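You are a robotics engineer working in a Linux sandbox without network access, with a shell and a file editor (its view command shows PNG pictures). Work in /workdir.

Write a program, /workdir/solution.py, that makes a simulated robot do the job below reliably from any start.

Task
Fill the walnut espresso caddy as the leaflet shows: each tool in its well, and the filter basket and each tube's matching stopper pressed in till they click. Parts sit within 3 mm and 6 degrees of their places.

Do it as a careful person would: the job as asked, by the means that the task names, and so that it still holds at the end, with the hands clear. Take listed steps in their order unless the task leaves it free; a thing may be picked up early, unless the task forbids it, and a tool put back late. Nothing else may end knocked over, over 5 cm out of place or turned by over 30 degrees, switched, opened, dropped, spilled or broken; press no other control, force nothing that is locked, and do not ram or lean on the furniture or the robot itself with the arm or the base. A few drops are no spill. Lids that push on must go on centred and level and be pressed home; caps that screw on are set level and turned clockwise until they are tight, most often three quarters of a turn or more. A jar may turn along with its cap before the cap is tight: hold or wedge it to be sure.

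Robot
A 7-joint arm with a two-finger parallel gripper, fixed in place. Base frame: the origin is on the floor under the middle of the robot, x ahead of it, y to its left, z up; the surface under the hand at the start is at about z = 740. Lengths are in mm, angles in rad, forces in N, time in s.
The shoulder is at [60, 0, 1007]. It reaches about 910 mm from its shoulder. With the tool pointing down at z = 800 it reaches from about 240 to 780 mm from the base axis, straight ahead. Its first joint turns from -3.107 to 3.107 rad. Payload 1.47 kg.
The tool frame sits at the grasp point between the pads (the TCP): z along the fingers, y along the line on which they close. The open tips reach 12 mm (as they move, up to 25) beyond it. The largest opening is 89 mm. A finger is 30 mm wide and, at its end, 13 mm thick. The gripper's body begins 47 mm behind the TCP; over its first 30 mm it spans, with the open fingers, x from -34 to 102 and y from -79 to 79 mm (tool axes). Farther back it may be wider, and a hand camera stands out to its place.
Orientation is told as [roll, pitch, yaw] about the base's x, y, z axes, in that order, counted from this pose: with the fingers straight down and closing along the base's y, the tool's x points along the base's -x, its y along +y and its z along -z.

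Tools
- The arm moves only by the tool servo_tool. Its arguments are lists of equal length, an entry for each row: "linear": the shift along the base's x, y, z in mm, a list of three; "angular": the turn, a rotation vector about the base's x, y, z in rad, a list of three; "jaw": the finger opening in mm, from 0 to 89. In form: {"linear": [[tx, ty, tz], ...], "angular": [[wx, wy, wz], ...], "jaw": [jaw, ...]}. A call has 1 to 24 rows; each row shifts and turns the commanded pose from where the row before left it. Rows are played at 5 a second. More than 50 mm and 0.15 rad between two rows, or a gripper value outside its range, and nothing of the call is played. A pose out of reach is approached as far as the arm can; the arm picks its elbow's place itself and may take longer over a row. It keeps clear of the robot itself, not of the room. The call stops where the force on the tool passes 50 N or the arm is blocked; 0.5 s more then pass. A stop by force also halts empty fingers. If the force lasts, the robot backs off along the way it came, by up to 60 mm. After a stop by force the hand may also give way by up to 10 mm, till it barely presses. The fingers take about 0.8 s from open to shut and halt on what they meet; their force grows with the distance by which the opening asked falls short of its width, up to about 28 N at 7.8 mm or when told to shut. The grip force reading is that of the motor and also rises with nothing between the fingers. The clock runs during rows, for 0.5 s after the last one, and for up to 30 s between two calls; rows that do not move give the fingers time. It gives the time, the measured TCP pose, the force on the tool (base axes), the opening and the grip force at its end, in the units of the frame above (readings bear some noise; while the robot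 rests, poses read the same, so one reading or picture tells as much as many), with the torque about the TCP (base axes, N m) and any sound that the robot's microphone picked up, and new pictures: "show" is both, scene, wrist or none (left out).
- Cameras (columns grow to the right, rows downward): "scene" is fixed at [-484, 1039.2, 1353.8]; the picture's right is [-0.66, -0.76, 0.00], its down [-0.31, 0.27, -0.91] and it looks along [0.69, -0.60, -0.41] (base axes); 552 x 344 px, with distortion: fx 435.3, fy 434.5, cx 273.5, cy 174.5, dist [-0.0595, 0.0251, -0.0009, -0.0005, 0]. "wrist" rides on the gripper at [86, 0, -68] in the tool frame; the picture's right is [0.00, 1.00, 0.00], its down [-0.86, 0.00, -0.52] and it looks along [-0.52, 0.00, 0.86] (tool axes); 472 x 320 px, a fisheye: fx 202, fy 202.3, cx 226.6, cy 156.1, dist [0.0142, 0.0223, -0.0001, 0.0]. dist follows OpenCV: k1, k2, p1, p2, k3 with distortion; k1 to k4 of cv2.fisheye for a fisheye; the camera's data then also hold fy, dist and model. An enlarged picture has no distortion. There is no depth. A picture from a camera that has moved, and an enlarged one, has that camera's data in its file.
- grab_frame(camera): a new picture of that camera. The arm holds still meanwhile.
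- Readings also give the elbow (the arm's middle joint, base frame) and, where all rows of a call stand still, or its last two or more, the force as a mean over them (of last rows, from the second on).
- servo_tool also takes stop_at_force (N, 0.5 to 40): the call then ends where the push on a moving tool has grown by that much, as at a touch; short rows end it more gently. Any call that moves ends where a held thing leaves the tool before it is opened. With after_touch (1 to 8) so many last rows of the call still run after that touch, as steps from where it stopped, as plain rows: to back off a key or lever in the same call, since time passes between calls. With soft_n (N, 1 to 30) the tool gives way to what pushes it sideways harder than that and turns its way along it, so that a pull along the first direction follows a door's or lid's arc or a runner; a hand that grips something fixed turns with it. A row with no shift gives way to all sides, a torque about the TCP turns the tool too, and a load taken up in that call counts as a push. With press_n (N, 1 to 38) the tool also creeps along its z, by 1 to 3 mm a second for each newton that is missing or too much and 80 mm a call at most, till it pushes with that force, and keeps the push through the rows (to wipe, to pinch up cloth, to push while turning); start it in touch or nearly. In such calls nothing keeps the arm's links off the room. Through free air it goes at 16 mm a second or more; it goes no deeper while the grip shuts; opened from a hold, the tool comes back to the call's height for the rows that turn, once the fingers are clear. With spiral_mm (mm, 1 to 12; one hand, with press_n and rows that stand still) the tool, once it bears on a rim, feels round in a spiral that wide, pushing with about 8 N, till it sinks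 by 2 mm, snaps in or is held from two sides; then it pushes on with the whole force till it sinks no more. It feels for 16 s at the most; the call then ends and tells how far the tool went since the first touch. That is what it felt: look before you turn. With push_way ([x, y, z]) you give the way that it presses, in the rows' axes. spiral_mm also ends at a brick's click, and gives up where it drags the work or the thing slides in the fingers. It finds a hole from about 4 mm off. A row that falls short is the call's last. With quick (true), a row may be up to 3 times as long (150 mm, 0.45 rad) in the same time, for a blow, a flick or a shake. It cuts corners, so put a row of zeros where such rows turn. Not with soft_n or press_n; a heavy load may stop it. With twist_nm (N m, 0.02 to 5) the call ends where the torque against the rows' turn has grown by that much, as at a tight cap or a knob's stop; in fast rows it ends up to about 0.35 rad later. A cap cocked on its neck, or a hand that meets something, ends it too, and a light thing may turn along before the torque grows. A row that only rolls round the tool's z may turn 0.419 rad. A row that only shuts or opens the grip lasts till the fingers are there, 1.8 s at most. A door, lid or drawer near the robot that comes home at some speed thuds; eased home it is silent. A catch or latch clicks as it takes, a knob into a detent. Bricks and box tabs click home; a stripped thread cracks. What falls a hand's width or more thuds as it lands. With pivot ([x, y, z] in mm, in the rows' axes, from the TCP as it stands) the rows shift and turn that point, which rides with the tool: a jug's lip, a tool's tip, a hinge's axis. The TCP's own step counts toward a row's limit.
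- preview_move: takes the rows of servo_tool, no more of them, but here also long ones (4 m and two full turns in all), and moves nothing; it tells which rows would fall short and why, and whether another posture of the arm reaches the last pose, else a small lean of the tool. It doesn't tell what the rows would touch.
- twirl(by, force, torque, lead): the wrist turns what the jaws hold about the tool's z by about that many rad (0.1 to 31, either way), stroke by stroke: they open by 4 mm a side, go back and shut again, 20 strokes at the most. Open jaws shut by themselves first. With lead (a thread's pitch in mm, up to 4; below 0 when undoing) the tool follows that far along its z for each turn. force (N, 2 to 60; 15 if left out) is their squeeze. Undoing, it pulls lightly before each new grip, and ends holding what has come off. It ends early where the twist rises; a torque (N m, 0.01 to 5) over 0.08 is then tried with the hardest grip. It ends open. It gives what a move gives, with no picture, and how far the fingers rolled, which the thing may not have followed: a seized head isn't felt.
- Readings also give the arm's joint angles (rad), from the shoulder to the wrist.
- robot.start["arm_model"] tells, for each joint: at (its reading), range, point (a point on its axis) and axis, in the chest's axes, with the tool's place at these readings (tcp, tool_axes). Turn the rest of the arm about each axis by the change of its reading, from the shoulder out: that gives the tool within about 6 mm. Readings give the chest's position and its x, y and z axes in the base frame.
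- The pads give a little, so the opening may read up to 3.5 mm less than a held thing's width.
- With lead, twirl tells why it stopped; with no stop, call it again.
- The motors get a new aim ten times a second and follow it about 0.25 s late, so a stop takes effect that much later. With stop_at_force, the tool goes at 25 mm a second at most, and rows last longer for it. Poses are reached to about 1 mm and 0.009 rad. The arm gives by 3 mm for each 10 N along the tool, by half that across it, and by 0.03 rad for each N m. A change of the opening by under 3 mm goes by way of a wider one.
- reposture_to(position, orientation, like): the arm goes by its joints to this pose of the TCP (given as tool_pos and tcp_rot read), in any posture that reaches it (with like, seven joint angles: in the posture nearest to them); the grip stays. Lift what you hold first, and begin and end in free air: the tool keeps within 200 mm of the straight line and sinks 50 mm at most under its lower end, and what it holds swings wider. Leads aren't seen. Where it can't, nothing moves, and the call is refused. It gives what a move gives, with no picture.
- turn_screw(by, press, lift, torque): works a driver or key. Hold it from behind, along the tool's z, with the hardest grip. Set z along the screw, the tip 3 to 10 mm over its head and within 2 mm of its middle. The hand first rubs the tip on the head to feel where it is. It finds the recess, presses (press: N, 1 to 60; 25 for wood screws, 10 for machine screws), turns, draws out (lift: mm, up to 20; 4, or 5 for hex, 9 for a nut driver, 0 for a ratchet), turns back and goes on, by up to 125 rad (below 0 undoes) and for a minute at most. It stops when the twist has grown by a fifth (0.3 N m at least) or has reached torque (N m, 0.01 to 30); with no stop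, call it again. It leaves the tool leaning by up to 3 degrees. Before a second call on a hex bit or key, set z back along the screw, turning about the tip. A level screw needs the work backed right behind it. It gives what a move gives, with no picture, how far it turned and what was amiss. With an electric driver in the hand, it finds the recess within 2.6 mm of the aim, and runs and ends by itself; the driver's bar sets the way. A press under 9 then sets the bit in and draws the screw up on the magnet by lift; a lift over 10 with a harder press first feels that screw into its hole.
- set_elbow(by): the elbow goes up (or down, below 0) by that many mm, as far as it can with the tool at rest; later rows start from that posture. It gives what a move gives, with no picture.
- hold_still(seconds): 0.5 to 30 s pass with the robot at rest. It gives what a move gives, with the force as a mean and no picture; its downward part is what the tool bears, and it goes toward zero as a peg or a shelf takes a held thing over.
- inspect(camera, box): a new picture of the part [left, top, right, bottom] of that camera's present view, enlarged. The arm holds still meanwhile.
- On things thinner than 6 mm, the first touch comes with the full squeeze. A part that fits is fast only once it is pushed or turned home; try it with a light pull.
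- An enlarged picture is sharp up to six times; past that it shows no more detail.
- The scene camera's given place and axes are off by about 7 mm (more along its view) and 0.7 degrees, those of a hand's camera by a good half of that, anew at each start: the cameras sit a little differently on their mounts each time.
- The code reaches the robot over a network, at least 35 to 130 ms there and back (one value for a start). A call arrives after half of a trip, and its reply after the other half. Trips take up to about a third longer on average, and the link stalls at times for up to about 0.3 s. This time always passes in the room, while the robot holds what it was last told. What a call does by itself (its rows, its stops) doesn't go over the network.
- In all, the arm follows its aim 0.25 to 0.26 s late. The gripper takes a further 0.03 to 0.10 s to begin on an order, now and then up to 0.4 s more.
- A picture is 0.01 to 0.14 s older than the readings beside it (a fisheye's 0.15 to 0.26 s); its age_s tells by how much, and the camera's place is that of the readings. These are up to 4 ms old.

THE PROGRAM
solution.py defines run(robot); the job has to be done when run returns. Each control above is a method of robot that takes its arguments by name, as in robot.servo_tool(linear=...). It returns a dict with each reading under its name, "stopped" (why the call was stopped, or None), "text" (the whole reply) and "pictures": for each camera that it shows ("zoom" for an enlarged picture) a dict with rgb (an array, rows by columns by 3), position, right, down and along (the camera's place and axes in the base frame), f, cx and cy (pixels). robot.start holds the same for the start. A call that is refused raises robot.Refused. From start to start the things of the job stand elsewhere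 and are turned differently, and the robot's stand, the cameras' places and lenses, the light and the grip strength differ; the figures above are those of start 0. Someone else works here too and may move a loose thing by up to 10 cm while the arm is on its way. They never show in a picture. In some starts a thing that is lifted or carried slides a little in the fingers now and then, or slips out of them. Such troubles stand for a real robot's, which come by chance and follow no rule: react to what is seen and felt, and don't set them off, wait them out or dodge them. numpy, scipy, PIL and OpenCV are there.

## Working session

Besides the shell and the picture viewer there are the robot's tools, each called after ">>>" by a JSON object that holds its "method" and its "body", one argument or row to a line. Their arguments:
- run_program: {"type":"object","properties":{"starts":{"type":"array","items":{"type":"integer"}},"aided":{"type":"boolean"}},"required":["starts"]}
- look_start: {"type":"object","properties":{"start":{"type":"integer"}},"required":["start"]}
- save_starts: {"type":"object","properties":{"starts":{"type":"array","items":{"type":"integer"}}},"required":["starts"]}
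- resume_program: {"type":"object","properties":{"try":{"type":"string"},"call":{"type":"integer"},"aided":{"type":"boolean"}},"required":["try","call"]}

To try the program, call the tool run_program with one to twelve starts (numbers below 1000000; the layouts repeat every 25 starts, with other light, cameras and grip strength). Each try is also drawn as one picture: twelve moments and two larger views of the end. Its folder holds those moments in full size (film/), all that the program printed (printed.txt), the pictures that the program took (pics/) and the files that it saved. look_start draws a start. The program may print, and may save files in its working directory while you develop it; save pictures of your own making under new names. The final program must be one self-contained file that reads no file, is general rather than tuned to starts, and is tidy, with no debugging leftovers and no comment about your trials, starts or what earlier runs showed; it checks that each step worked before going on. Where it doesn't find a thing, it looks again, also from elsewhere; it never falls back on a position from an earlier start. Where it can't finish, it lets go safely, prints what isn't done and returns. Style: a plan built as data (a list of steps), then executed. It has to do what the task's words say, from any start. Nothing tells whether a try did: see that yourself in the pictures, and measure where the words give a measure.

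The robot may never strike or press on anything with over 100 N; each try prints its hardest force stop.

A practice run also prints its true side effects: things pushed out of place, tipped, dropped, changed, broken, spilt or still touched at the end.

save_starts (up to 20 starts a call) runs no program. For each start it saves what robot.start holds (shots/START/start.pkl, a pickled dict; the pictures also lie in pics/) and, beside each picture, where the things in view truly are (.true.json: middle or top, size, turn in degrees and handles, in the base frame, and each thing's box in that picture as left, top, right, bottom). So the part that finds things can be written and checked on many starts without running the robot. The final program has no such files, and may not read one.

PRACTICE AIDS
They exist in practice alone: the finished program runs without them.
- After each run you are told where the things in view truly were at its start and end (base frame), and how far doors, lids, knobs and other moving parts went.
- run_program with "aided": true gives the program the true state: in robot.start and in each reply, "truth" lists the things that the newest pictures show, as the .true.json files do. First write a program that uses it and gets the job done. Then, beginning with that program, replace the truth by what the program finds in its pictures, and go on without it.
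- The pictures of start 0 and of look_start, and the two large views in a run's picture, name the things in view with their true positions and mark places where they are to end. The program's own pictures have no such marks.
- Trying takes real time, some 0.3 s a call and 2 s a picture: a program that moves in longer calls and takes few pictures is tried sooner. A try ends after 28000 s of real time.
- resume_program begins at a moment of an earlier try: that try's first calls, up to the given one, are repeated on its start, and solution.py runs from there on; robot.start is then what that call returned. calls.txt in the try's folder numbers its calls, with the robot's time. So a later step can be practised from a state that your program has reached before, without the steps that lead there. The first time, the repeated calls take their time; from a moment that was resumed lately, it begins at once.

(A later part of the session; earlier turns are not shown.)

```bash
cd /workdir && cat src/j_parts.py
```

```text
# ---------------------------------------------------------------------------------------------------- handling the parts

@dataclass(frozen=True)
class Part:
    """A part of the job: how it is gripped and where it belongs."""
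    kind: str
    width: float  # between the pads
    band: tuple  # the stretch of its axis on which the pads may bear
    aims: tuple  # places on that axis to grip at, the best first
    well: str
    foot: float  # the seated foot's height over the caddy's top
    entry: float  # how deep the fingers take the foot in
    carrier: str = ""  # the part that it clicks into
    spare: float = 0  # how far short of its seat the fingers let it go
    thumb: float = 0  # the opening with which the finger tips press it home

    @property
    def shape(self):
        return SHAPES[self.kind]

    @property
    def taking(self):
        """The openings from and to which the fingers move to take the part."""
        return self.width + 11, self.width

    @property
    def leaving(self):
        return self.width, self.width + 8

    def seat(self, caddy):
        return caddy @ pose((*WELLS[self.well][:2], self.foot))

    def sits(self, caddy, T):
        """Whether the pose T is in the seat; a part that clicks in may still lack its last push."""
        local = inverse(self.seat(caddy)) @ T
        off = apply(local, self.shape.middle) - self.shape.middle
        turn = angle(local[:3, 2], UP) if self.shape.round else np.linalg.norm(difference(np.eye(4), local)[1])
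        return np.hypot(*off[:2]) < 2.5 and -2.5 < off[2] < (4 if self.carrier else 2.2) and turn < 0.09


PARTS = {
    **{f"{colour} tube": Part(f"{colour} tube", 25, (4, 83), (62, 44), colour, -24, 24) for colour in COLOURS},
    **{f"{colour} stopper": Part(f"{colour} stopper", 27, (9, 20), (16, 13.5, 20), colour, 52, 7, f"{colour} tube", 2, 5)
       for colour in COLOURS},
    "brush": Part("brush", 14, (4, 62), (60, 40), "brush", -24, 24),
    "cup": Part("cup", 53, (3, 57), (48, 36), "cup", -20, 20),
    "inner glass": Part("glass", 42, (3, 55), (46, 34), "inner glass", -16, 16),
    "outer glass": Part("glass", 42, (3, 55), (46, 34), "outer glass", -16, 16),
    "tamper": Part("tamper", 33.5, (57, 65), (61, 55), "tamper", -12, 12),
    "leveller": Part("leveller", 56.5, (4, 33), (33, 24), "leveller", -12, 12),
    "portafilter": Part("portafilter", 22.5, (56, 134), (68, 82), "portafilter", -10, 10),
    "basket": Part("basket", 59, (25, 26), (25.5,), "portafilter", -3, 16, "portafilter", 9, 46),
}
SEARCH_ORDER = ("leveller", "cup", *(f"{colour} {kind}" for kind in ("tube", "stopper") for colour in COLOURS),
                "portafilter", "tamper", "basket", "inner glass", "outer glass", "brush")
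PITCHES = np.unique(np.outer((-1, 1), (0, 10, 20, 30, 40, 45, 50, 55, 60, 75, 90, 105, 120, 135, 150, 165, 180)))
DEPTHS = (12, 7.5, 5, 2.5, 0.5, -1.5)  # how far the finger tips pass the place that they aim at
FOREARM = np.vstack([ring(55, -15, 12), ring(30, -50, 8), ring(0, -58, 1)])
SPINS = poses(0, euler("z", np.arange(0, 360, 15)[:, None]))


def possible_holds(part):
    """The tool's poses in the part's frame at which the pads get a good bite, and the cost of each."""
    shape, tip, found = part.shape, fingertip(part.width), []
    band, hand = np.outer(np.linspace(*part.band, 30), UP), hand_points(part.width + 5)
    rolls = [0] if shape.round else [0, -20, 20, 180, 160, 200]
    for pitch, (rank, aim), depth, roll in product(PITCHES, enumerate(part.aims), DEPTHS, rolls):
        hold = pose(UP * aim, euler("yz", (pitch, roll)) @ DOWNWARD) @ pose(UP * (depth - tip))
        x, _, z = apply(inverse(hold), band).T
        bite = np.minimum(15 - abs(x), np.minimum(tip - z, z - tip + 36)).max()
        hold = shape.bodies[-1].frame @ hold
        if bite > 4 and not any(body.holds(apply(hold, hand), -1.5).any() for body in shape.bodies):
            foot_out_of_sight = max(-inverse(hold)[0, 3], 0) / 80
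            found.append((hold, 6 / min(bite, 11) + 0.3 * rank + foot_out_of_sight))
    return map(np.array, zip(*found))


def levelled(shape, T):
    """A round part's pose, spun so that its y is level."""
    if not shape.round or abs(T[2, 2]) > 0.9995:
        return T
    return T @ pose(turn=UP * np.arctan2(T[2, 1], T[2, 0]))


class Planner:
    """Chooses how to hold a part and where to take it: to its seat, or else to a better place for a new grip."""

    def __init__(self, part, chain, caddy, relief):
        self.part, self.shape, self.chain, self.caddy, self.relief = part, part.shape, chain, caddy, relief

    def options(self, T, holds, costs, openings, most_tilt=1.1):
        """For each hold: its cost with that of having the hand on the part at T, and the best pose for that."""
        tools = levelled(self.shape, T) @ (SPINS if self.shape.round else SPINS[:1]) @ holds[:, None]
        tilt, slant = np.arccos(np.clip(-tools[..., 2, 2], -1, 1)), tools[..., 2, 1]
        total = np.where((tilt < most_tilt) & (abs(slant) < 0.45), 3 * (tilt / most_tilt) ** 2 + 4 * slant ** 2, np.inf)
        total += costs[:, None]
        hand = hand_points(*openings)
        for measure in (lambda some: self.relief.tightness(some, hand), self.strain):
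            live = np.isfinite(total) & (total < total.min() + 8)
            total[~live] = np.inf
            if live.any():
                total[live] += measure(tools[live])
        return total.min(1), tools[np.arange(len(holds)), total.argmin(1)]

    def strain(self, tools):
        """The cost to the arm of being at these poses, and of rising from them."""
        joints, awkward = self.chain.solve(tools)
        gaps = np.min([self.relief.gaps(frames, FOREARM, [3])[0] for frames in self.chain.forearm(joints)], axis=0)
        return np.where(gaps > 8, awkward + 0.2 * self.chain.solve(shifted(tools, 150 * UP))[1], np.inf)

    def seats(self):
        yield shifted(self.part.seat(self.caddy), UP * self.part.spare), 0

    def standing_places(self):
        """Upright poses on the board, each with the cost of the risk that a slender part topples."""
        wobble = max(self.shape.height / self.shape.radius - 8, 0)
        turns = [0] if self.shape.round else np.arange(8) * np.pi / 4
        radius = (self.shape.radius if self.shape.round else self.shape.reach) + 12
        for spot, turn in product(self.relief.free_spots(self.chain.shoulder, radius, 4), turns):
            yield self.set_down(spot, pose(turn=UP * turn)[:3, :3]), wobble

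    def lying_places(self):
        """Poses on its side, each with the cost of standing it up from there."""
        holds, costs = possible_holds(self.part)
        costs[abs(holds[:, 2, 2] + 0.66) > 0.2] = np.inf
        standing = [self.options(T, holds, costs, self.part.leaving)[0] for T, _ in self.standing_places()]
        costs = np.min(standing, axis=0, initial=np.inf)
        for spot in self.relief.free_spots(self.chain.shoulder, self.shape.reach + 12, 3) if self.shape.round else ():
            for heading in range(0, 360, 45):
                T = self.set_down(spot, euler("yz", (90, heading)))
                yield T, self.options(T, holds, costs, self.part.taking)[0].min()

    def set_down(self, spot, turn):
        return resting(self.shape, self.caddy, poses(spot - turn @ self.shape.middle, turn[None]))[0]

    def destination(self, holds, costs, seat=True):
        """The index of the best hold, the tool's pose when the part is put down, and whether that is in its seat."""
        best = (np.inf, None, None, False)
        stages = (0, self.seats, 0.4), (6, self.standing_places, 1.1), (9, self.seats, 1.1), (11, self.lying_places, 1.1)
        for detour, places, most_tilt in stages:
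            final = places == self.seats
            if best[0] < costs.min() + 1.5 * detour or (final and not seat):
                continue
            for T, onward in places():
                total, tools = self.options(T, holds, costs + detour + onward, self.part.leaving, most_tilt)
                if total.min() < best[0]:
                    best = (total.min(), total.argmin(), tools[total.argmin()], final)
        if best[1] is None:
            raise Trouble("there is no place to take it to")
        return best[1:]

    def pick(self, T, shake):
        """The best hold on the part at T and the tool's pose for it. Shake adds chance, for a try in another way."""
        holds, costs = possible_holds(self.part)
        costs += shake * np.random.default_rng(shake).random(len(costs))
        costs, tools = self.options(T, holds, costs, self.part.taking)
        if not np.isfinite(costs).any():
            raise Blocked("the hand cannot get at it")
        index = self.destination(holds, costs)[0]
        return holds[index], tools[index]

    def thumb(self, T):
        """The tool's pose with the finger tips 5 mm over the top of the part at T."""
        hold = pose(UP * (self.shape.height + 5 + fingertip(self.part.thumb)), DOWNWARD)
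        costs, tools = self.options(T, hold[None], np.zeros(1), [self.part.thumb])
        if not np.isfinite(costs[0]):
            raise Blocked("the hand cannot get at it")
        return tools[0]
```

```bash
cd /workdir && cat src/k_job.py src/l_plan.py
```

```text
# ---------------------------------------------------------------------------------------------------- the job

FREE_HEIGHT = BOARD_TOP + 125  # over the caddy's top: the empty hand passes here over any part, seen or not
VIEW_TURNS = euler("zyz", list(product(range(0, 360, 45), (0, 12, 24, 36, 48), range(0, 360, 30))))


class Job:
    """What is known of the scene, and the steps of the work."""

    def __init__(self, robot):
        self.arm = Arm(robot)
        self.shoulder = self.arm.chain.shoulder
        self.caddy = self.ahead(0)
        self.scenery, self.loose, self.seated, self.clicked = [], {}, set(), set()
        self.held = self.hold = self.origin = None
        self.caddy_views = []
        self.survey_shifts = cycle((0, 50, -50))

    # ------------------------------------------------------------------------------------------------ getting about

    def ahead(self, bearing):
        """A frame on the table at an easy reach."""
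        return pose((*self.shoulder[:2], CADDY_HEIGHT), UP * (bearing - np.pi / 2)) @ pose((0, 420, 0))

    def known(self, without=None):
        """The poses of the parts in the scene, leaving out the named one and what sits in it."""
        seats = {name: PARTS[name].seat(self.caddy) for name in self.seated}
        return {name: T for name, T in {**self.loose, **seats}.items()
                if name != without and not (PARTS[name].carrier == without and PARTS[name].sits(self.caddy, T))}

    def relief(self, without=None, leeway=0):
        """All that is in the hand's way. With leeway, it may brush that far into the leaflet or the cloth."""
        slabs = [post(*self.shoulder[:2], 90, self.shoulder[2] - 20)]
        slabs += [apply(T, slab) for name, T in self.known(without).items() for slab in PARTS[name].shape.slabs]
        slabs += [apply(T, slab + np.clip(slab.mean(0) - slab, -leeway, leeway))
                  for shape, T in self.scenery for slab in shape.slabs]
        return Relief(self.caddy, slabs)

    def planner(self, name, leeway=0):
        return Planner(PARTS[name], self.arm.chain, self.caddy, self.relief(name, leeway))

    def moving_points(self):
        """Points of the hand and of what it holds, in the tool's frame."""
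        load = [apply(inverse(self.hold), PARTS[self.held].shape.points)] if self.held else []
        return np.vstack([hand_points(self.arm.opening), *load])

    def travel(self, goal):
        """Goes to a pose from above, crossing at the lowest height that is clear."""
        arm, relief, points = self.arm, self.relief(), self.moving_points()
        floor = self.caddy[2, 3] + (TABLE_TOP if self.held else FREE_HEIGHT)
        height, lack = min(arm.aim[2, 3], goal[2, 3]), 0
        for _ in range(25):
            height += lack + 2 * (lack > 0)
            ends = lifted(np.array([arm.aim, goal]), height)
            joints, awkward = arm.chain.solve(ends)
            path = arm.chain.forward(np.linspace(*joints, 40))[0]
            lack = max(18 - relief.gaps(path, points, [-1]).min(), floor - apply(path, points)[..., 2].min())
            if lack <= 0:
                break
        if lack > 0 or not np.isfinite(awkward[1]):
            raise Trouble("there is no clear way there")
        if height > arm.aim[2, 3]:
            arm.move(ends[0], 15)
        arm.swing(ends[1], joints[1])
        if height > goal[2, 3]:
            among_things = apply(goal, points)[:, 2].min() < self.caddy[2, 3] + FREE_HEIGHT
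            arm.move(goal, 15, **{"stop_at_force": 8} if among_things else {})
        if np.linalg.norm(difference(arm.tool, goal)[0]) > 5:
            raise Trouble("the arm fell short")

    def face(self, target, wish, distance, relief, sideways=(0, 0, 0), apart_from=None):
        """Brings the camera to see the target from about the wished direction, with the hand over all parts."""
        directions, turns = VIEW_TURNS[:, :, 2], VIEW_TURNS @ DOWNWARD @ euler("y", 17)
        tools = poses(target + distance * directions - turns @ self.arm.camera.mount[:3, 3], turns)
        points = self.moving_points()
        extra = np.maximum(self.caddy[2, 3] + FREE_HEIGHT + 8 - apply(tools, points)[..., 2].min(1), 0) / directions[:, 2]
        tools = shifted(tools, extra[:, None] * directions)
        joints, cost = self.arm.chain.solve(tools)
        cost += 12 * (1 - directions @ unit(wish)) + 2 * (1 + turns[:, 2, 2]) - 2 * turns[:, :, 0] @ sideways
        cost += extra / 60 + 0.1 * abs(joints - self.arm.joints).sum(1)
        cost += 3 * (relief.gaps(poses(target, VIEW_TURNS), np.outer(range(15, 130, 5), UP), [1])[0] < 0)
        if apart_from is not None:
            cost += 60 * np.maximum(directions @ unit(apart_from - target) - 0.78, 0)
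        cost[relief.gaps(tools, points, [-1])[0] < 25] = np.inf
        for _ in range(3 if np.isfinite(cost).any() else 0):
            with suppress(Trouble):
                return self.travel(tools[cost.argmin()])
            cost += 20 * (np.linalg.norm(joints - joints[cost.argmin()], axis=1) < 1)
        raise Trouble("the place cannot be brought into view")

    # ------------------------------------------------------------------------------------------------ looking

    def look(self, target, radius):
        """A view of the scene, in which a held part is masked."""
        view = self.arm.look(target, radius)
        if self.held:
            view.mask(apply(view.tool @ inverse(self.hold), PARTS[self.held].shape.hull))
        return view

    def view_caddy(self, guess):
        """Spots the caddy somewhere about a guessed pose, and gives four closer views of it."""
        self.caddy = guess
        for distance, radius in ((430, 750), (350, 330)):
            self.face(self.caddy[:3, 3], UP, distance, self.relief(), self.caddy[:3, 1])
            self.caddy = spot_caddy(self.look(self.caddy[:3, 3], radius))
        middle, axes, relief, views = self.caddy[:3, 3], self.caddy[:3, :3], self.relief(), []
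        for wish, sideways in (((-4, -1), (1, 0)), ((4, -1), (-1, 0)), ((4, 2), (0.6, 0.8)), ((-4, 4), (-0.6, 0.8))):
            self.face(middle, axes @ (*wish, 10), 300, relief, axes[:, :2] @ sideways)
            views.append(self.look(middle, 165))
        return views

    def find_caddy(self):
        """Finds the caddy, and calibrates the camera on it."""
        camera, mount, before = self.arm.camera, self.arm.camera.mount, self.caddy
        for guess in (before, *map(self.ahead, (-0.6, 0.6, 0, -1.2, 1.2))):
            with suppress(Trouble):
                views = self.view_caddy(guess)
                caddy, support = fit_caddy(views, self.caddy, (12, 8, 5, 3, 2, 1.5, 1.5), self.relief().hides, True)
                if support and support > 0.3:
                    self.caddy, self.caddy_views = caddy, views
                    camera.white = board_colour(views, caddy)
                    return
            camera.mount = mount
        self.caddy = before
        raise Trouble("the caddy is not in sight")

    def refit_caddy(self, views):
        """Follows the caddy's small shifts, as far as the views show it, and finds it anew after a large one."""
        caddy, support = fit_caddy(views, self.caddy, (4, 2.5, 1.5, 1.2), self.relief().hides)
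        if support is not None and support < 0.25:
            self.find_caddy()
            self.survey()
            raise Trouble("the caddy had to be found anew")
        self.caddy = caddy

    def evidence(self, views, explained=()):
        """What the views show, leaving out the named parts."""
        scenery = [apply(T, shape.hull) for shape, T in self.scenery]
        evidence, known = Evidence(views, self.caddy, [caddy_block(self.caddy), *scenery]), self.known()
        evidence.explain([apply(known[name], PARTS[name].shape.hull) for name in explained])
        return evidence

    def seek(self, name, evidence, region, places, seeds, hints=()):
        """Sightings of a part, best first, without those that lie within another part."""
        part = PARTS[name]
        others = [(PARTS[other].shape, T) for other, T in self.known(name).items() if other != part.carrier]
        found = search(evidence, part.shape, self.caddy, region, places, seeds, hints, self.relief(name).hides)
        return [sighting for sighting in found
                if not any(shape.contains(T, apply(sighting.pose, part.shape.middle)) for shape, T in others)]

    def recheck(self, name, evidence):
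        """The sighting of a part at its known pose."""
        return judge(evidence, PARTS[name].shape, self.known()[name], (3, 2, 1.5), self.relief(name).hides)

    def survey(self):
        """Looks over the whole board and the table round it, and finds every part that is not seated or held."""
        relief, views = self.relief(), []
        columns = np.linspace(-410, 320, 6) + next(self.survey_shifts)
        for x, y in [*product(columns, [-25]), *product(columns[::-1], [175])]:
            target = apply(self.caddy, (x, y, BOARD_TOP))
            with suppress(Trouble):
                self.face(target, self.caddy[:3, :3] @ (-x / 3000, -0.12, 1), 330, relief)
                views.append(self.look(target, 200))
        if self.caddy_views:
            self.caddy = fit_caddy(self.caddy_views + views, self.caddy, (3, 2, 1.5, 1.2), relief.hides, True)[0]
            self.caddy_views = []
        self.scenery = self.scenery or find_scenery(views, self.caddy)
        evidence = self.evidence(views)
        self.loose = {name: T for name, T in self.loose.items() if self.recheck(name, evidence).merit > SURE}
        evidence = self.evidence(views, self.known())
        evidence.explain([caddy_block(self.caddy)])
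        for places in (3, 6):
            doubtful = {}
            for name in [name for name in SEARCH_ORDER if name not in self.known() and name != self.held]:
                found = self.seek(name, evidence, ((-560, 480), (-150, 400)), places, 3)
                if found and found[0].merit > SURE + 0.1:
                    self.loose[name] = steadied(PARTS[name].shape, found[0].pose)
                    evidence.explain([apply(found[0].pose, PARTS[name].shape.hull)])
                else:
                    doubtful[name] = distinct(PARTS[name].shape, [s.pose for s in found if s.merit > LIKELY], 40)
            for name, candidates in doubtful.items():
                any(self.track(name, T) for T in candidates[:3])
            evidence = self.evidence(views, self.known())

    def track(self, name, T):
        """Looks from two sides for a part at or near T and notes its pose. Gives the close and the wide views, if seen."""
        part, shape = PARTS[name], PARTS[name].shape
        self.loose[name] = T
        self.seated.discard(name)
        for _ in range(3):
            middle, relief, close, wide = apply(T, shape.middle), self.relief(name), [], []
            across = unit(np.cross(UP, middle - self.shoulder))
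            across *= np.sign(np.dot(across, self.arm.tool[:3, 3] - middle) + 1e-6)
            for side in (1, -1):
                self.face(middle, UP + 0.45 * side * across, 220, relief, apart_from=close[0].eye if close else None)
                close.append(self.look(middle, shape.reach + 25))
                wide.append(self.look(middle, 200))
            if part.sits(self.caddy, T):
                self.refit_caddy(wide)
                sighting = self.recheck(name, self.evidence(close))
                if sighting.edges > LIKELY and part.sits(self.caddy, sighting.pose):
                    self.loose[name] = sighting.pose
                    return close, wide
            x, y, _ = apply(inverse(self.caddy) @ T, shape.patch)
            found = self.seek(name, self.evidence(close), ((x - 30, x + 30), (y - 30, y + 30)), 2, 4, [T])
            if not found or found[0].merit < SURE:
                evidence = self.evidence(wide, self.known(name))
                found = self.seek(name, evidence, ((x - 140, x + 140), (y - 140, y + 140)), 3, 3)
            elif np.linalg.norm(apply(found[0].pose, shape.middle) - middle) < 18:
                self.loose[name] = steadied(shape, found[0].pose)
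                return close, wide
            if not found or found[0].merit < LIKELY:
                break
            T = self.loose[name] = found[0].pose
        del self.loose[name]
        return None

    def locate(self, name):
        """Finds a part's exact pose, by new surveys if need be. Gives the close and the wide views, if it is seen."""
        for anew in (False, True, True):
            if anew:
                self.survey()
            views = name in self.loose and self.track(name, self.loose[name])
            if views:
                return views
        return None

    def watch(self, views, without):
        """Follows up the loose parts that the views no longer show where they were."""
        evidence = self.evidence(views)
        for name, T in list(self.loose.items()):
            in_view = all(view.shows(apply(T, PARTS[name].shape.hull), 8).mean() > 0.8 for view in views)
            if name != without and in_view and self.recheck(name, evidence).merit < LIKELY and not self.track(name, T):
                return self.survey()

    # ------------------------------------------------------------------------------------------------ handling

    def gripping(self):
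        return abs(self.arm.opening - PARTS[self.held].width) < 4

    def check_hold(self, radius=0):
        """Measures how the part sits in the fingers. Gives the view, with the part masked."""
        part = PARTS[self.held]
        middle = apply(self.arm.tool @ inverse(self.hold), part.shape.middle)
        view = self.arm.look(middle, max(part.shape.reach + 20, radius))
        if not self.gripping():
            raise Trouble("it slipped out of the fingers")
        T, support = fit_held(view, part, self.hold, self.relief().hides)
        if support < 0.22:
            raise Trouble("it is not seen between the fingers")
        self.hold = inverse(T) @ view.tool
        view.mask(apply(T, part.shape.hull))
        return view

    def pick(self, name, views, troubles):
        """Takes a last look at a part from just over it, grips it and lifts it. After troubles it tries other ways."""
        part, shape, arm, T = PARTS[name], PARTS[name].shape, self.arm, self.loose[name]
        planner = self.planner(name, 5 * troubles)
        hold, tool = planner.pick(T, troubles)
        height = apply(T, shape.hull)[:, 2].max() + 30 - apply(tool, hand_points(part.width))[:, 2].min()
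        arm.grip(part.taking[0])
        self.travel(shifted(tool, height * unit(UP - tool[2, 1] * tool[:3, 1])))
        last = self.look(apply(T, shape.middle), shape.reach + 25)
        sighting, middle = self.recheck(name, self.evidence([last])), apply(T, shape.middle)
        aside = np.cross(apply(sighting.pose, shape.middle) - middle, unit(middle - last.eye))
        if sighting.merit < LIKELY + 0.05 or np.linalg.norm(aside) > 2.5:
            raise Trouble("it is no longer where it was")
        exact = steadied(shape, fit_edges([*views, last], shape, T, (2, 1.5), planner.relief.hides)[0])
        tool = exact @ inverse(T) @ tool
        arm.slide(tool, 2.5, stop_at_force=5)
        if np.linalg.norm(difference(arm.tool, tool)[0]) > 3.5:
            raise Trouble("the fingers met something on their way")
        arm.grip(0)
        if abs(arm.opening - part.width) > 3:
            raise Trouble("the fingers did not shut on it")
        missed = (inverse(tool) @ arm.tool)[:3, 3] * (1, 0, 1)  # the fingers centre the part between them
        self.held, self.hold, self.origin = name, hold @ pose(missed), tool @ inverse(hold)
        del self.loose[name]
        arm.move(shifted(arm.aim, UP * 30), 6)
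        self.check_hold()

    def put(self, seat=True):
        """Takes the held part to its seat, or to a free place if this hold does not allow that, and lets it go."""
        part = PARTS[self.held]
        for _ in range(4):
            planned = self.hold
            _, tool, final = self.planner(self.held).destination(planned[None], np.zeros(1), seat)
            place = inverse(self.caddy) @ shifted(tool @ inverse(planned), -UP * part.spare * final)
            self.travel(shifted(tool, UP * (part.entry * final + 22)))
            view = self.check_hold(80 * final)
            if gap(part.shape, inverse(planned), inverse(self.hold)) > 4:
                continue
            if not final:
                return self.set_down(self.caddy @ place)
            self.refit_caddy([view])
            if self.insert(shifted(self.caddy @ place @ self.hold, UP * part.spare)):
                return self.release(self.caddy @ place)
        raise Trouble("it does not go into its place")

    def set_down(self, T):
        """Lowers the held part to the pose T, or on till it touches, and lets it go."""
        for height, step in ((6, 2), (-8, 0.6), (-40, 1.3)):
            if not self.arm.slide(shifted(T @ self.hold, UP * height), step, stop_at_force=2.5):
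                break
        self.release(T)

    def insert(self, goal):
        """Lowers the held part into its hole, feeling for the way if it is caught. Tells whether it went in."""
        arm, entry = self.arm, PARTS[self.held].entry

        def short():
            return arm.tool[2, 3] - goal[2, 3]

        arm.sounds = ""
        arm.move(shifted(goal, UP * (entry + 5)), 4, stop_at_force=5)
        arm.align(shifted(goal, UP * (entry + 5)))
        bottom = shifted(arm.aim, -UP * short())
        for beyond, force in ((4, 5), (16, 7)):
            if not arm.slide(shifted(bottom, -UP * beyond), 1, stop_at_force=force) and short() < 3:
                break
        if short() >= 3 and self.gripping():
            arm.feel_in(8)
        self.listen(self.held)
        return short() < 0.45 * entry or self.held in self.clicked or not self.gripping()

    def listen(self, name):
        if "snap" in self.arm.sounds:
            self.clicked.add(name)
        self.arm.sounds = ""

    def release(self, T):
        self.arm.grip(PARTS[self.held].leaving[1])
        self.loose[self.held], self.held = T, None

    def let_go(self):
        """After trouble: frees the fingers. What they still hold is set down at a free place or where it came from."""
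        arm = self.arm
        arm.rest()
        if self.held and self.gripping():
            places = [self.origin]
            with suppress(Trouble):
                tool = self.planner(self.held).destination(self.hold[None], np.zeros(1), seat=False)[1]
                places.insert(0, tool @ inverse(self.hold))
            for T in places:
                with suppress(Trouble):
                    self.travel(shifted(T @ self.hold, UP * 35))
                    return self.set_down(T)
        if self.held:
            below = resting(PARTS[self.held].shape, self.caddy, (arm.tool @ inverse(self.hold))[None])[0]
            (self.set_down if self.gripping() else self.release)(below)
        elif arm.jaw == 0:
            arm.grip(arm.opening + 11)

    def clear_beside(self, name):
        """Sets aside the loose part that is nearest to the named one, if it is near enough to be in the hand's way."""
        distances = {other: np.linalg.norm((T - self.loose[name])[:2, 3]) for other, T in self.loose.items() if other != name}
        nearest = min(distances, key=distances.get, default=None)
        views = nearest and distances[nearest] < 130 and self.track(nearest, self.loose[nearest])
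        if views:
            self.pick(nearest, views[0], 0)
            self.put(seat=False)

    # ------------------------------------------------------------------------------------------------ the steps

    def seat(self, name):
        """Moves a part till it is seen in its seat."""
        part, troubles, blocked = PARTS[name], 0, False
        if part.carrier and part.carrier not in self.seated:
            raise Trouble(f"the {part.carrier} is not in place")
        for _ in range(14):
            try:
                if blocked and troubles % 2 and name in self.loose:
                    self.clear_beside(name)
                views, blocked = self.locate(name), False
                if not views or troubles > 7:
                    break
                close, wide = views
                if part.sits(self.caddy, self.loose[name]):
                    del self.loose[name]
                    self.seated.add(name)
                    return
                self.clicked.discard(name)
                self.watch(wide, name)
                if name in self.loose:
                    self.pick(name, close, troubles)
                    self.put()
            except Trouble as trouble:
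                print(f"{name}: {trouble}")
                troubles, blocked = troubles + 1, isinstance(trouble, Blocked)
                self.let_go()
        raise Trouble("it could not be seated" if name in self.loose else "it is not to be seen")

    def press(self, name):
        """Presses a seated part with the finger tips till it clicks."""
        arm, part = self.arm, PARTS[name]
        if name not in self.seated:
            raise Trouble("it is not in its seat")
        for force in (20, 26, 32):
            self.listen(name)
            if name in self.clicked:
                return
            tool = self.planner(name).thumb(part.seat(self.caddy))
            arm.grip(part.thumb)
            self.travel(tool)
            arm.slide(shifted(tool, -UP * (7 + force * GIVE[2])), 0.8, stop_at_force=force)
            arm.move(shifted(tool, UP * 15), 5)
        self.listen(name)
        if name not in self.clicked:
            raise Trouble("it did not click")

    def review(self):
        """Looks the caddy over, and forgets the seat of any part that is not seen in it."""
        relief, views = self.relief(), []
        for x, side in ((-85, -1), (-85, 1), (80, -1), (80, 1)):
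            target = apply(self.caddy, (x, 0, 15))
            self.face(target, self.caddy[:3, :3] @ (0.4 * side, -0.15, 1), 260, relief)
            views.append(self.look(target, 115))
        self.refit_caddy(views)
        evidence = self.evidence(views)
        for name in sorted(self.seated):
            sighting = self.recheck(name, evidence)
            if sighting.edges < LIKELY - 0.1 or not PARTS[name].sits(self.caddy, sighting.pose):
                self.loose[name] = PARTS[name].seat(self.caddy)
                self.seated.remove(name)

    def withdraw(self):
        self.let_go()
        self.arm.grip(JAW_OPEN if self.arm.tool[2, 3] > self.caddy[2, 3] + FREE_HEIGHT else self.arm.jaw)
        self.face(self.caddy[:3, 3], UP, 380, self.relief())

    def is_done(self, step):
        action, *name = step
        return action in ("seat", "press") and name[0] in self.seated and (action == "seat" or name[0] in self.clicked)


# ---------------------------------------------------------------------------------------------------- the plan

FILLING = [
    *[("seat", f"{colour} tube") for colour in COLOURS],
    *[(action, f"{colour} stopper") for colour in COLOURS for action in ("seat", "press")],
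    *[("seat", name) for name in ("brush", "cup", "inner glass", "outer glass", "tamper", "leveller", "portafilter")],
    ("seat", "basket"), ("press", "basket"),
]
# The second pass only repeats what the review found wanting.
PLAN = [("find_caddy",), ("survey",), *FILLING, ("review",), *FILLING, ("withdraw",)]


def run(robot):
    job = Job(robot)
    for step in PLAN:
        if job.is_done(step):
            continue
        try:
            getattr(job, step[0])(*step[1:])
        except Trouble as trouble:
            print(f"{' '.join(step)}: {trouble}")
            if step[0] == "find_caddy":
                break
    left = [" ".join(step) for step in FILLING if not job.is_done(step)]
    print(f"Not done: {', '.join(left)}." if left else "The caddy is filled.")
```

```bash
cd /workdir && cat src/g_fit.py src/h_arm.py src/i_room.py
```

```text
def fit_edges(views, shape, T, reaches, hidden=None, slack=(2, 2, 2, 0.08, 0.08, 0.08, 0.15), axes=np.eye(3), way=None):
    """Fits a part's edges. Gives its pose and their support; with a way, that of the edges which lie across it.

    Slack tells how freely the part shifts along and turns about the axes, and how much thicker or thinner than
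    its shape it may look, which must not pass for a change of distance.
    """
    stiffness, strayed, support = 1 / np.square(slack), np.zeros(7), 0.0
    for reach in reaches:
        middle, rows = apply(T, shape.middle), []
        for view in views:
            points, tangents = shape.outline(T, view.eye)
            keep = view.shows(points, 8)
            if hidden:
                keep &= ~hidden(view.eye, points)
            if keep.sum() < 10:
                continue
            points = points[keep]
            normals, offsets, strength, pixel = view.edge_profiles(points, tangents[keep], reach)
            outward = unit(np.cross(np.cross(T[:3, 2], points - T[:3, 3]), T[:3, 2]))
            jacobian = np.c_[normals @ axes, np.cross(points - middle, normals) @ axes, (normals * outward).sum(1)]
            rows.append((jacobian, *edge_peaks(offsets, strength), np.full(len(normals), pixel)))
        if not rows:
            return T, 0.0
        jacobian, *peaks = map(np.concatenate, zip(*rows))
        step, explained = solve_edges(jacobian, *peaks, reach / 5, stiffness, strayed)
        T = shifted(turned(T, axes @ step[3:6], middle), axes @ step[:3])
        strayed[:6] += step[:6]
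        support = np.average(explained, weights=None if way is None else (jacobian[:, :3] @ axes.T @ way) ** 2 + 0.01)
    return T, support


def resting(shape, caddy, tried):
    """A stack of poses, each lowered or raised till the part touches the ground."""
    points = apply(tried, np.vstack([shape.hull, shape.points[::4]]))
    return shifted(tried, np.outer((ground(caddy, points) - points[..., 2]).max(1), UP))


def attitudes(shape):
    """Rotations that sample the ways in which a part may rest."""
    if shape.round:
        return euler("xyz", [(0, tilt, heading) for tilt in (0, 20, 40, 60, 78, 95, 120, 160, 180) for heading in
                             np.linspace(0, 360, 1 + int(23 * np.sin(np.radians(tilt))), endpoint=False)])
    return euler("xyz", [(roll, -5, heading) for roll in (0, 180) for heading in range(0, 360, 8)])


SURE, LIKELY = 0.55, 0.35  # merits of sightings


@dataclass
class Sighting:
    """A part's pose, and how well its colours and edges there agree with the pictures."""
    pose: np.ndarray
    colour: float
    edges: float

    @property
    def merit(self):
        return self.edges + 0.5 * min(self.colour, 0.5) - 0.05 * (self.pose[2, 2] < -0.5)


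def judge(evidence, shape, T, reaches, hidden):
    """Fits a part's edges from a rough pose, in the sharpest views of it."""
    middle = apply(T, shape.middle)
    views = sorted((view for view in evidence.views if view.frames(middle, 15)),
                   key=lambda view: np.linalg.norm(middle - view.eye) / view.focal)[:4]
    T, edges = fit_edges(views, shape, T, reaches, hidden)
    total, area = evidence.score(shape, T[None], 5000)
    return Sighting(T, total[0] / (area[0] + 1e-6), edges * len(views) / max(len(views), len(evidence.views[:2])))


def ranked(sightings):
    return sorted(sightings, key=lambda sighting: -sighting.merit)


def search(evidence, shape, caddy, region, places, seeds, hints, hidden):
    """Sightings of a part in a region, best first. It tries the hints, so many places, and so many attitudes at each."""
    turns, rough = attitudes(shape), []
    pointing, turning = (turns[:, :, 2], (0.15, 0.15, 0.15)) if shape.round else (turns[:, :, 0], (0.04, 0.04, 0.12))
    for place in evidence.peaks(shape, caddy, region, places):
        tried = resting(shape, caddy, poses(place - turns @ shape.patch, turns))
        total = evidence.score(shape, tried)[0] - 1e9 * (turns[:, 2, 2] < -0.7)
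        if shape.round:
            total[0] = np.inf
        for _ in range(seeds):
            best = total.argmax()
            total[pointing @ pointing[best] > 0.7] = -np.inf
            rough.append(evidence.climb(shape, tried[best], 3 + shape.reach / 8, turning,
                                        lambda nearby: resting(shape, caddy, nearby)))
    rough = distinct(shape, [T for T, colour, _ in sorted(rough, key=lambda found: -found[2]) if colour > -0.2], 5)
    reaches = (5, 3, 2) if shape.round else (9, 6, 4, 2)
    sightings = [judge(evidence, shape, T, reaches, hidden) for T in [*hints, *rough[:max(places, seeds)]]]
    for change in look_alikes(shape) if sightings else ():
        sightings.append(judge(evidence, shape, ranked(sightings)[0].pose @ change, reaches, hidden))
    return ranked(sightings)


def look_alikes(shape):
    """Changes of a part's pose that leave it looking much the same: reversals, and shifts along its length."""
    over, length = (np.pi, 0, 0), UP if shape.round else np.array([1.0, 0, 0])
    return [turned(np.eye(4), over if shape.round else UP * np.pi, shape.patch), turned(np.eye(4), over, shape.middle),
            pose(8 * length), pose(-8 * length)]


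def gap(shape, A, B):
    """How far apart two poses of a part are, at the worst of its ends."""
    ends = np.array([(0, 0, 0), (0, 0, shape.height)] if shape.round else shape.hull)
    return np.linalg.norm(apply(A, ends) - apply(B, ends), axis=1).max()


def distinct(shape, tried, spacing):
    """The poses, without those that lie close to an earlier one."""
    kept = []
    for T in tried:
        if all(gap(shape, T, other) > spacing for other in kept):
            kept.append(T)
    return kept


def steadied(shape, T):
    """A fitted pose, set exactly upright if it nearly is."""
    if not shape.round or angle(T[:3, 2], UP) > 0.07:
        return T
    return turned(T, np.cross(T[:3, 2], UP), apply(T, shape.middle))


def fit_held(view, part, hold, hidden):
    """The pose of a part between the fingers, and its support. It is as it was held unless it clearly slid or swung."""
    across = view.tool[:3, 1]
    level = unit(np.cross(across, UP))
    axes = np.c_[level, across, np.cross(level, across)]
    expected, pads = view.tool @ inverse(hold), apply(view.tool, UP * (fingertip(part.width) - 8))
    best = (-np.inf, expected, 0.0)
    for swings, slides, play, doubt in (([0], range(0, 25, 3), 0.012, 0), (np.arange(-1.5, 1.6, 0.1), (0, 5, 10), 0.04, 0.2)):
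        for swing, slide in product(swings, slides):
            T = shifted(turned(expected, across * swing, pads), -axes[:, 2] * slide)
            slack = (0.5 + 0.05 * slide, 0.25, 1, 0.007, play, 0.007, 0.4)
            T, support = fit_edges([view], part.shape, T, (2.5, 1.5, 1.2), hidden, slack, axes, axes[:, 2])
            best = max(best, (support - doubt - min(0.02 * slide, 0.15), T, support), key=lambda found: found[0])
        if best[2] > LIKELY:
            break
    return best[1:]


def find_scenery(views, caddy):
    """The leaflet and the cloth, which stand behind the board, each with its pose if it is seen."""
    evidence, found = Evidence(views, caddy, [caddy_block(caddy)]), []
    for shape, headings in ((LEAFLET, np.arange(-0.5, 0.51, 0.05)), (CLOTH, [0])):
        tried = np.array([caddy @ pose((x, y, TABLE_TOP), UP * heading) for heading in headings
                          for x in range(-450, 451, 45) for y in range(230, 460, 8)])
        T, colour, _ = evidence.climb(shape, tried[evidence.score(shape, tried)[0].argmax()], 15, (0, 0, 0.06))
        if shape is LEAFLET:
            T = fit_edges(views, shape, T, (12, 8, 4), slack=(8, 8, 1e-3, 1e-5, 1e-5, 0.04, 0.15))[0]
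        if colour > -0.2:
            found.append((shape, T))
            evidence.explain([apply(T, shape.hull)])
    return found


# ---------------------------------------------------------------------------------------------------- the arm

DOWNWARD = np.diag([-1.0, 1.0, -1.0])
JAW_OPEN = 89
GIVE = np.array([0.15, 0.15, 0.3])  # mm for each N


class Trouble(Exception):
    """A step did not go as planned."""


class Blocked(Trouble):
    """There is no room for the hand at a part."""


class Refusal(Trouble):
    """The robot would not take a call."""


class Chain:
    """The arm's kinematics. It works on stacks of postures, and favours those with the elbow up."""

    def __init__(self, start):
        model, chest = start["arm_model"], pose(start["chest position"], np.transpose(start["chest axes"]))
        self.reference, self.limits = np.array(model["at"]), np.array(model["range"])
        self.points, self.axes = apply(chest, model["point"]), unit(model["axis"]) @ chest[:3, :3].T
        self.tool = chest @ pose(model["tcp"], np.transpose(model["tool_axes"]))
        self.shoulder = self.points[1]

    def forward(self, joints):
        """The tool's poses, and a point on each joint's axis with its direction."""
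        frames, points, axes = np.tile(np.eye(4), (len(joints), 1, 1)), [], []
        for point, axis, by in zip(self.points, self.axes, (joints - self.reference).T):
            points.append(frames[:, :3, :3] @ point + frames[:, :3, 3])
            axes.append(frames[:, :3, :3] @ axis)
            turns = Rotation.from_rotvec(np.outer(by, axis)).as_matrix()
            frames = frames @ poses(point - turns @ point, turns)
        return frames @ self.tool, np.stack(points, 1), np.stack(axes, 1)

    def solve(self, tools):
        """The postures for a stack of tool poses, and how awkward each is: infinite where it is out of reach."""
        bearing = np.arctan2(*(tools[:, 1::-1, 3] - self.shoulder[1::-1]).T)
        roll = np.arctan2(tools[:, 1, 0] + tools[:, 0, 1], tools[:, 0, 0] - tools[:, 1, 1])
        joints = np.tile([0, 0.2, 0, 1.7, 0, 1.3, 0], (len(tools), 1))
        joints[:, 0], joints[:, 6] = bearing, bearing - roll
        for care in [1] * 8 + [0] * 5:
            reached, points, axes = self.forward(joints)
            turn = Rotation.from_matrix(tools[:, :3, :3] @ reached[:, :3, :3].swapaxes(1, 2)).as_rotvec()
            error = np.c_[(tools - reached)[:, :3, 3] / 300, turn]
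            rates = np.concatenate([np.cross(axes, reached[:, None, :3, 3] - points) / 300, axes], 2)
            unroll = care * np.array([0, 0, 0.02, 0, 0.002, 0, 0])
            pull = rates @ error[..., None] - (unroll * joints)[..., None]
            step = np.linalg.solve(rates @ rates.swapaxes(1, 2) + np.diag(unroll + 2e-4), pull)[..., 0]
            joints += step / np.maximum(abs(step).max(1, keepdims=True) / 0.5, 1)
        joints[:, 6] = (joints[:, 6] + np.pi) % (2 * np.pi) - np.pi
        room = np.minimum(joints - self.limits[:, 0], self.limits[:, 1] - joints).min(1)
        agility = np.linalg.svd(rates, compute_uv=False)[:, -1]
        fine = (abs(error).max(1) < 1e-3) & (room > 0.08) & (agility > 0.09) & (joints[:, 3] > 0.5)
        rolled, flat_wrist = np.square(joints[:, [2, 4]]) @ (0.5, 0.05), 2 * np.clip(0.35 - joints[:, 5], 0, 0.5)
        cramped = 15 * np.maximum(-0.5 - joints[:, 1], 0)
        return joints, np.where(fine, (0.1 / agility) ** 2 + 0.1 / room + rolled + flat_wrist + cramped, np.inf)

    def forearm(self, joints):
        """Frames at the wrist's middle and some way up the forearm, for a stack of postures."""
        _, points, axes = self.forward(joints)
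        return [poses(points[:, 5] - back * axes[:, 4], np.tile(np.eye(3), (len(joints), 1, 1))) for back in (0, 90)]


class Arm:
    """The robot's controls. It keeps the tool's measured pose, and the aim: the pose that the tool was last told."""

    def __init__(self, robot):
        self.robot, self.chain = robot, Chain(robot.start)
        self.camera = Camera(robot.start["pictures"]["wrist"])
        self.sounds, self.still = "", False
        self.note(robot.start)
        self.aim, self.jaw = self.tool, self.opening

    def note(self, reply):
        self.tool = pose(reply["tool_pos"], Rotation.from_euler("xyz", reply["tcp_rot"]).as_matrix() @ DOWNWARD)
        self.joints, self.opening = np.array(reply["joint angles"]), reply["grip_width"]
        self.force, self.stopped = np.array(reply.get("mean force", reply["wrist_force"])), reply["stopped"]
        self.sounds += str(reply.get("heard", ""))

    def call(self, control, **arguments):
        try:
            self.note(getattr(self.robot, control)(**arguments))
        except self.robot.Refused as refusal:
            raise Refusal(f"the robot refused: {refusal}") from refusal
        self.still = control == "hold_still"

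    def rest(self):
        if not self.still:
            self.call("hold_still", seconds=0.5)

    def rows(self, count, shift=(0, 0, 0), turn=(0, 0, 0), **options):
        self.call("servo_tool", linear=[list(map(float, shift))] * count, angular=[list(map(float, turn))] * count,
                  jaw=[float(self.jaw)] * count, **options)

    def grip(self, opening):
        self.jaw = min(opening, JAW_OPEN)
        self.rows(1)

    def slide(self, goal, step=30, **options):
        """Moves straight toward a pose. Tells whether it got there without a stop."""
        shift, turn = difference(self.aim, goal)
        count = int(np.clip(np.ceil(max(np.linalg.norm(shift) / step, np.linalg.norm(turn) / 0.1)), 1, 24))
        self.rows(count, shift / count, turn / count, **options)
        self.aim = goal
        if self.stopped:
            left = np.dot(goal[:3, 3] - self.tool[:3, 3], unit(shift))
            share = left / max(np.linalg.norm(shift), abs(left), 1e-6)
            self.aim = shifted(turned(goal, -turn * share, goal[:3, 3]), -unit(shift) * left)
        return not self.stopped

    def move(self, goal, step=30, **options):
        """Moves straight to a pose through free air. A stop for a thing that has left the fingers is passed over."""
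        for _ in range(2):
            if self.slide(goal, step, **options) or "left the tool" not in self.stopped:
                break
        if self.stopped:
            raise Trouble(self.stopped)

    def swing(self, goal, joints, splits=3):
        """Goes to a pose by turning all joints evenly. A refused way is taken in halves, and at last by rows."""
        position, orientation = goal[:3, 3], Rotation.from_matrix(goal[:3, :3] @ DOWNWARD).as_euler("xyz")
        try:
            self.call("reposture_to", position=position.tolist(), orientation=orientation.tolist(), like=joints.tolist())
        except Refusal:
            if not splits:
                return self.move(goal, 20)
            halfway = (self.joints + joints) / 2
            self.swing(self.chain.forward(halfway[None])[0][0], halfway, splits - 1)
            return self.swing(goal, joints, splits - 1)
        self.aim = self.tool if self.stopped else goal
        if self.stopped:
            raise Trouble(self.stopped)

    def align(self, goal):
        """Moves till the measured pose is the goal, as nearly as the joints' friction allows."""
        for gain in (1, 1, 0.7, 0.7):
            self.rest()
            shift, turn = difference(self.tool, goal)
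            if np.hypot(*shift[:2]) < 0.25 and abs(shift[2]) < 1.5 and np.linalg.norm(turn) < 0.01:
                return
            self.move(shifted(turned(self.aim, gain * turn, self.aim[:3, 3]), gain * shift), 4)

    def feel_in(self, force):
        """Feels in a spiral for the hole under the held part, pushes it in, and takes the load off again."""
        self.rows(6, press_n=force, spiral_mm=3.5, push_way=(-UP).tolist())
        self.rest()
        self.aim = shifted(self.tool, -self.force * GIVE)
        self.slide(self.tool)

    def look(self, target, radius):
        """An enlarged picture of a ball about the target."""
        self.rest()
        reply = self.robot.inspect(camera="wrist", box=self.camera.box(self.tool, target, radius))
        return View(reply["pictures"]["zoom"], self.tool, self.opening, self.camera)


# ---------------------------------------------------------------------------------------------------- the room to move in

def box_points(boxes, pitch):
    """Points all over the faces of boxes."""
    points = []
    for box in boxes:
        ticks = [np.linspace(low, high, 2 + int((high - low) / pitch)) for low, high in box]
        grid = np.array(np.meshgrid(*ticks)).reshape(3, -1).T
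        points.append(grid[(grid[..., None] == np.array(box)).any((1, 2))])
    return np.vstack(points)


def hand_points(*openings):
    fingers = [box_points(finger_boxes(min(opening, JAW_OPEN)), 11) for opening in openings]
    return np.vstack([*fingers, box_points(HAND_BOXES[:-1], 15), box_points(HAND_BOXES[-1:], 33)])


def post(x, y, radius, top):
    return ring(radius, top, 20) + (x, y, 0)


# The board with its rings, brush holder and cradle, and the caddy with its pins, in the caddy's frame.
FIXTURES = [box_corners([(middle - half, middle + half) for middle, half in zip(BOARD_MIDDLE, BOARD_HALF)]
                        + [(TABLE_TOP, BOARD_TOP)]),
            *[post(x, 167, 19, BOARD_TOP + 13) for x in (-125, -65, -5)], post(55, 167, 14, BOARD_TOP + 21),
            box_corners([(228, 240), (53, 91), (BOARD_TOP, BOARD_TOP + 14)]),
            caddy_block(np.eye(4)), post(20, -19, 3, 16), post(20, -51, 3, 16)]


class Relief:
    """Height maps of all that stands on the table, widened by each of several margins."""
    MARGINS = (1, 3, 6, 10, 16, 25)
    CORNER, SIZE = np.array([-750, -600, 0]), (1500, 1200)

    def __init__(self, caddy, slabs):
        self.frame = caddy @ pose(self.CORNER)
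        self.maps = np.full((len(self.MARGINS), *self.SIZE[::-1]), TABLE_TOP, np.float32)
        local = [apply(inverse(self.frame), slab) for slab in slabs] + [slab - self.CORNER for slab in FIXTURES]
        for slab in sorted(local, key=lambda points: points[:, 2].max()):
            hull, top = cv2.convexHull(np.round(slab[:, :2] * 4).astype(np.int32)), float(slab[:, 2].max())
            for heights, margin in zip(self.maps, self.MARGINS):
                cv2.fillConvexPoly(heights, hull, top, shift=2)
                cv2.polylines(heights, [hull], True, top, 2 * margin - 1, shift=2)

    def gaps(self, frames, points, maps=slice(None)):
        """For each map and frame: how high the lowest of the frame's points is over the map."""
        local = (inverse(self.frame) @ frames)[:, :3].astype(np.float32)
        x, y, z = (local[..., :3] @ np.float32(points).T + local[..., 3:]).swapaxes(0, 1)
        column, row = (np.clip(v + 0.5, 0, size - 1).astype(np.int32) for v, size in zip((x, y), self.SIZE))
        cell = row * self.SIZE[0] + column
        return np.array([(z - heights.ravel()[cell]).min(1) for heights in self.maps[maps]])

    def tightness(self, tools, points):
        """How tight a place each pose is for these points of the tool: infinite where they would touch."""
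        gaps = self.gaps(tools, points)
        sideways = np.take(self.MARGINS, (gaps[1:] > 0).sum(0))
        return np.where(gaps[0] > 1.4, 4 / sideways + 1.5 / np.maximum(gaps[0], 1.4), np.inf)

    def hides(self, eye, points):
        """Which points cannot be seen from the eye."""
        path = points[:, None] + unit(eye - points)[:, None] * np.arange(1.5, 130, 3)[:, None]
        x, y, z = np.moveaxis(apply(inverse(self.frame), path), -1, 0)
        column, row = (np.clip(v + 0.5, 0, size - 1).astype(int) for v, size in zip((x, y), self.SIZE))
        return (z < self.maps[0, row, column] - 0.5).any(1)

    def free_spots(self, shoulder, radius, count):
        """The roomiest places on the board, favouring those at an easy distance from the shoulder."""
        room = cv2.distanceTransform(np.uint8(abs(self.maps[0] - BOARD_TOP) < 0.1), cv2.DIST_L2, 5)
        rows, columns = np.nonzero(room > radius)
        spots = apply(self.frame, np.c_[columns, rows, np.full(len(rows), BOARD_TOP)])
        merit = np.minimum(room[rows, columns], radius + 45) - 0.2 * abs(np.hypot(*(spots - shoulder).T[:2]) - 440)
        for _ in range(count):
            if np.isfinite(merit).any():
                spot = spots[merit.argmax()]
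                merit[np.linalg.norm(spots - spot, axis=1) < 70] = -np.inf
                yield spot
```

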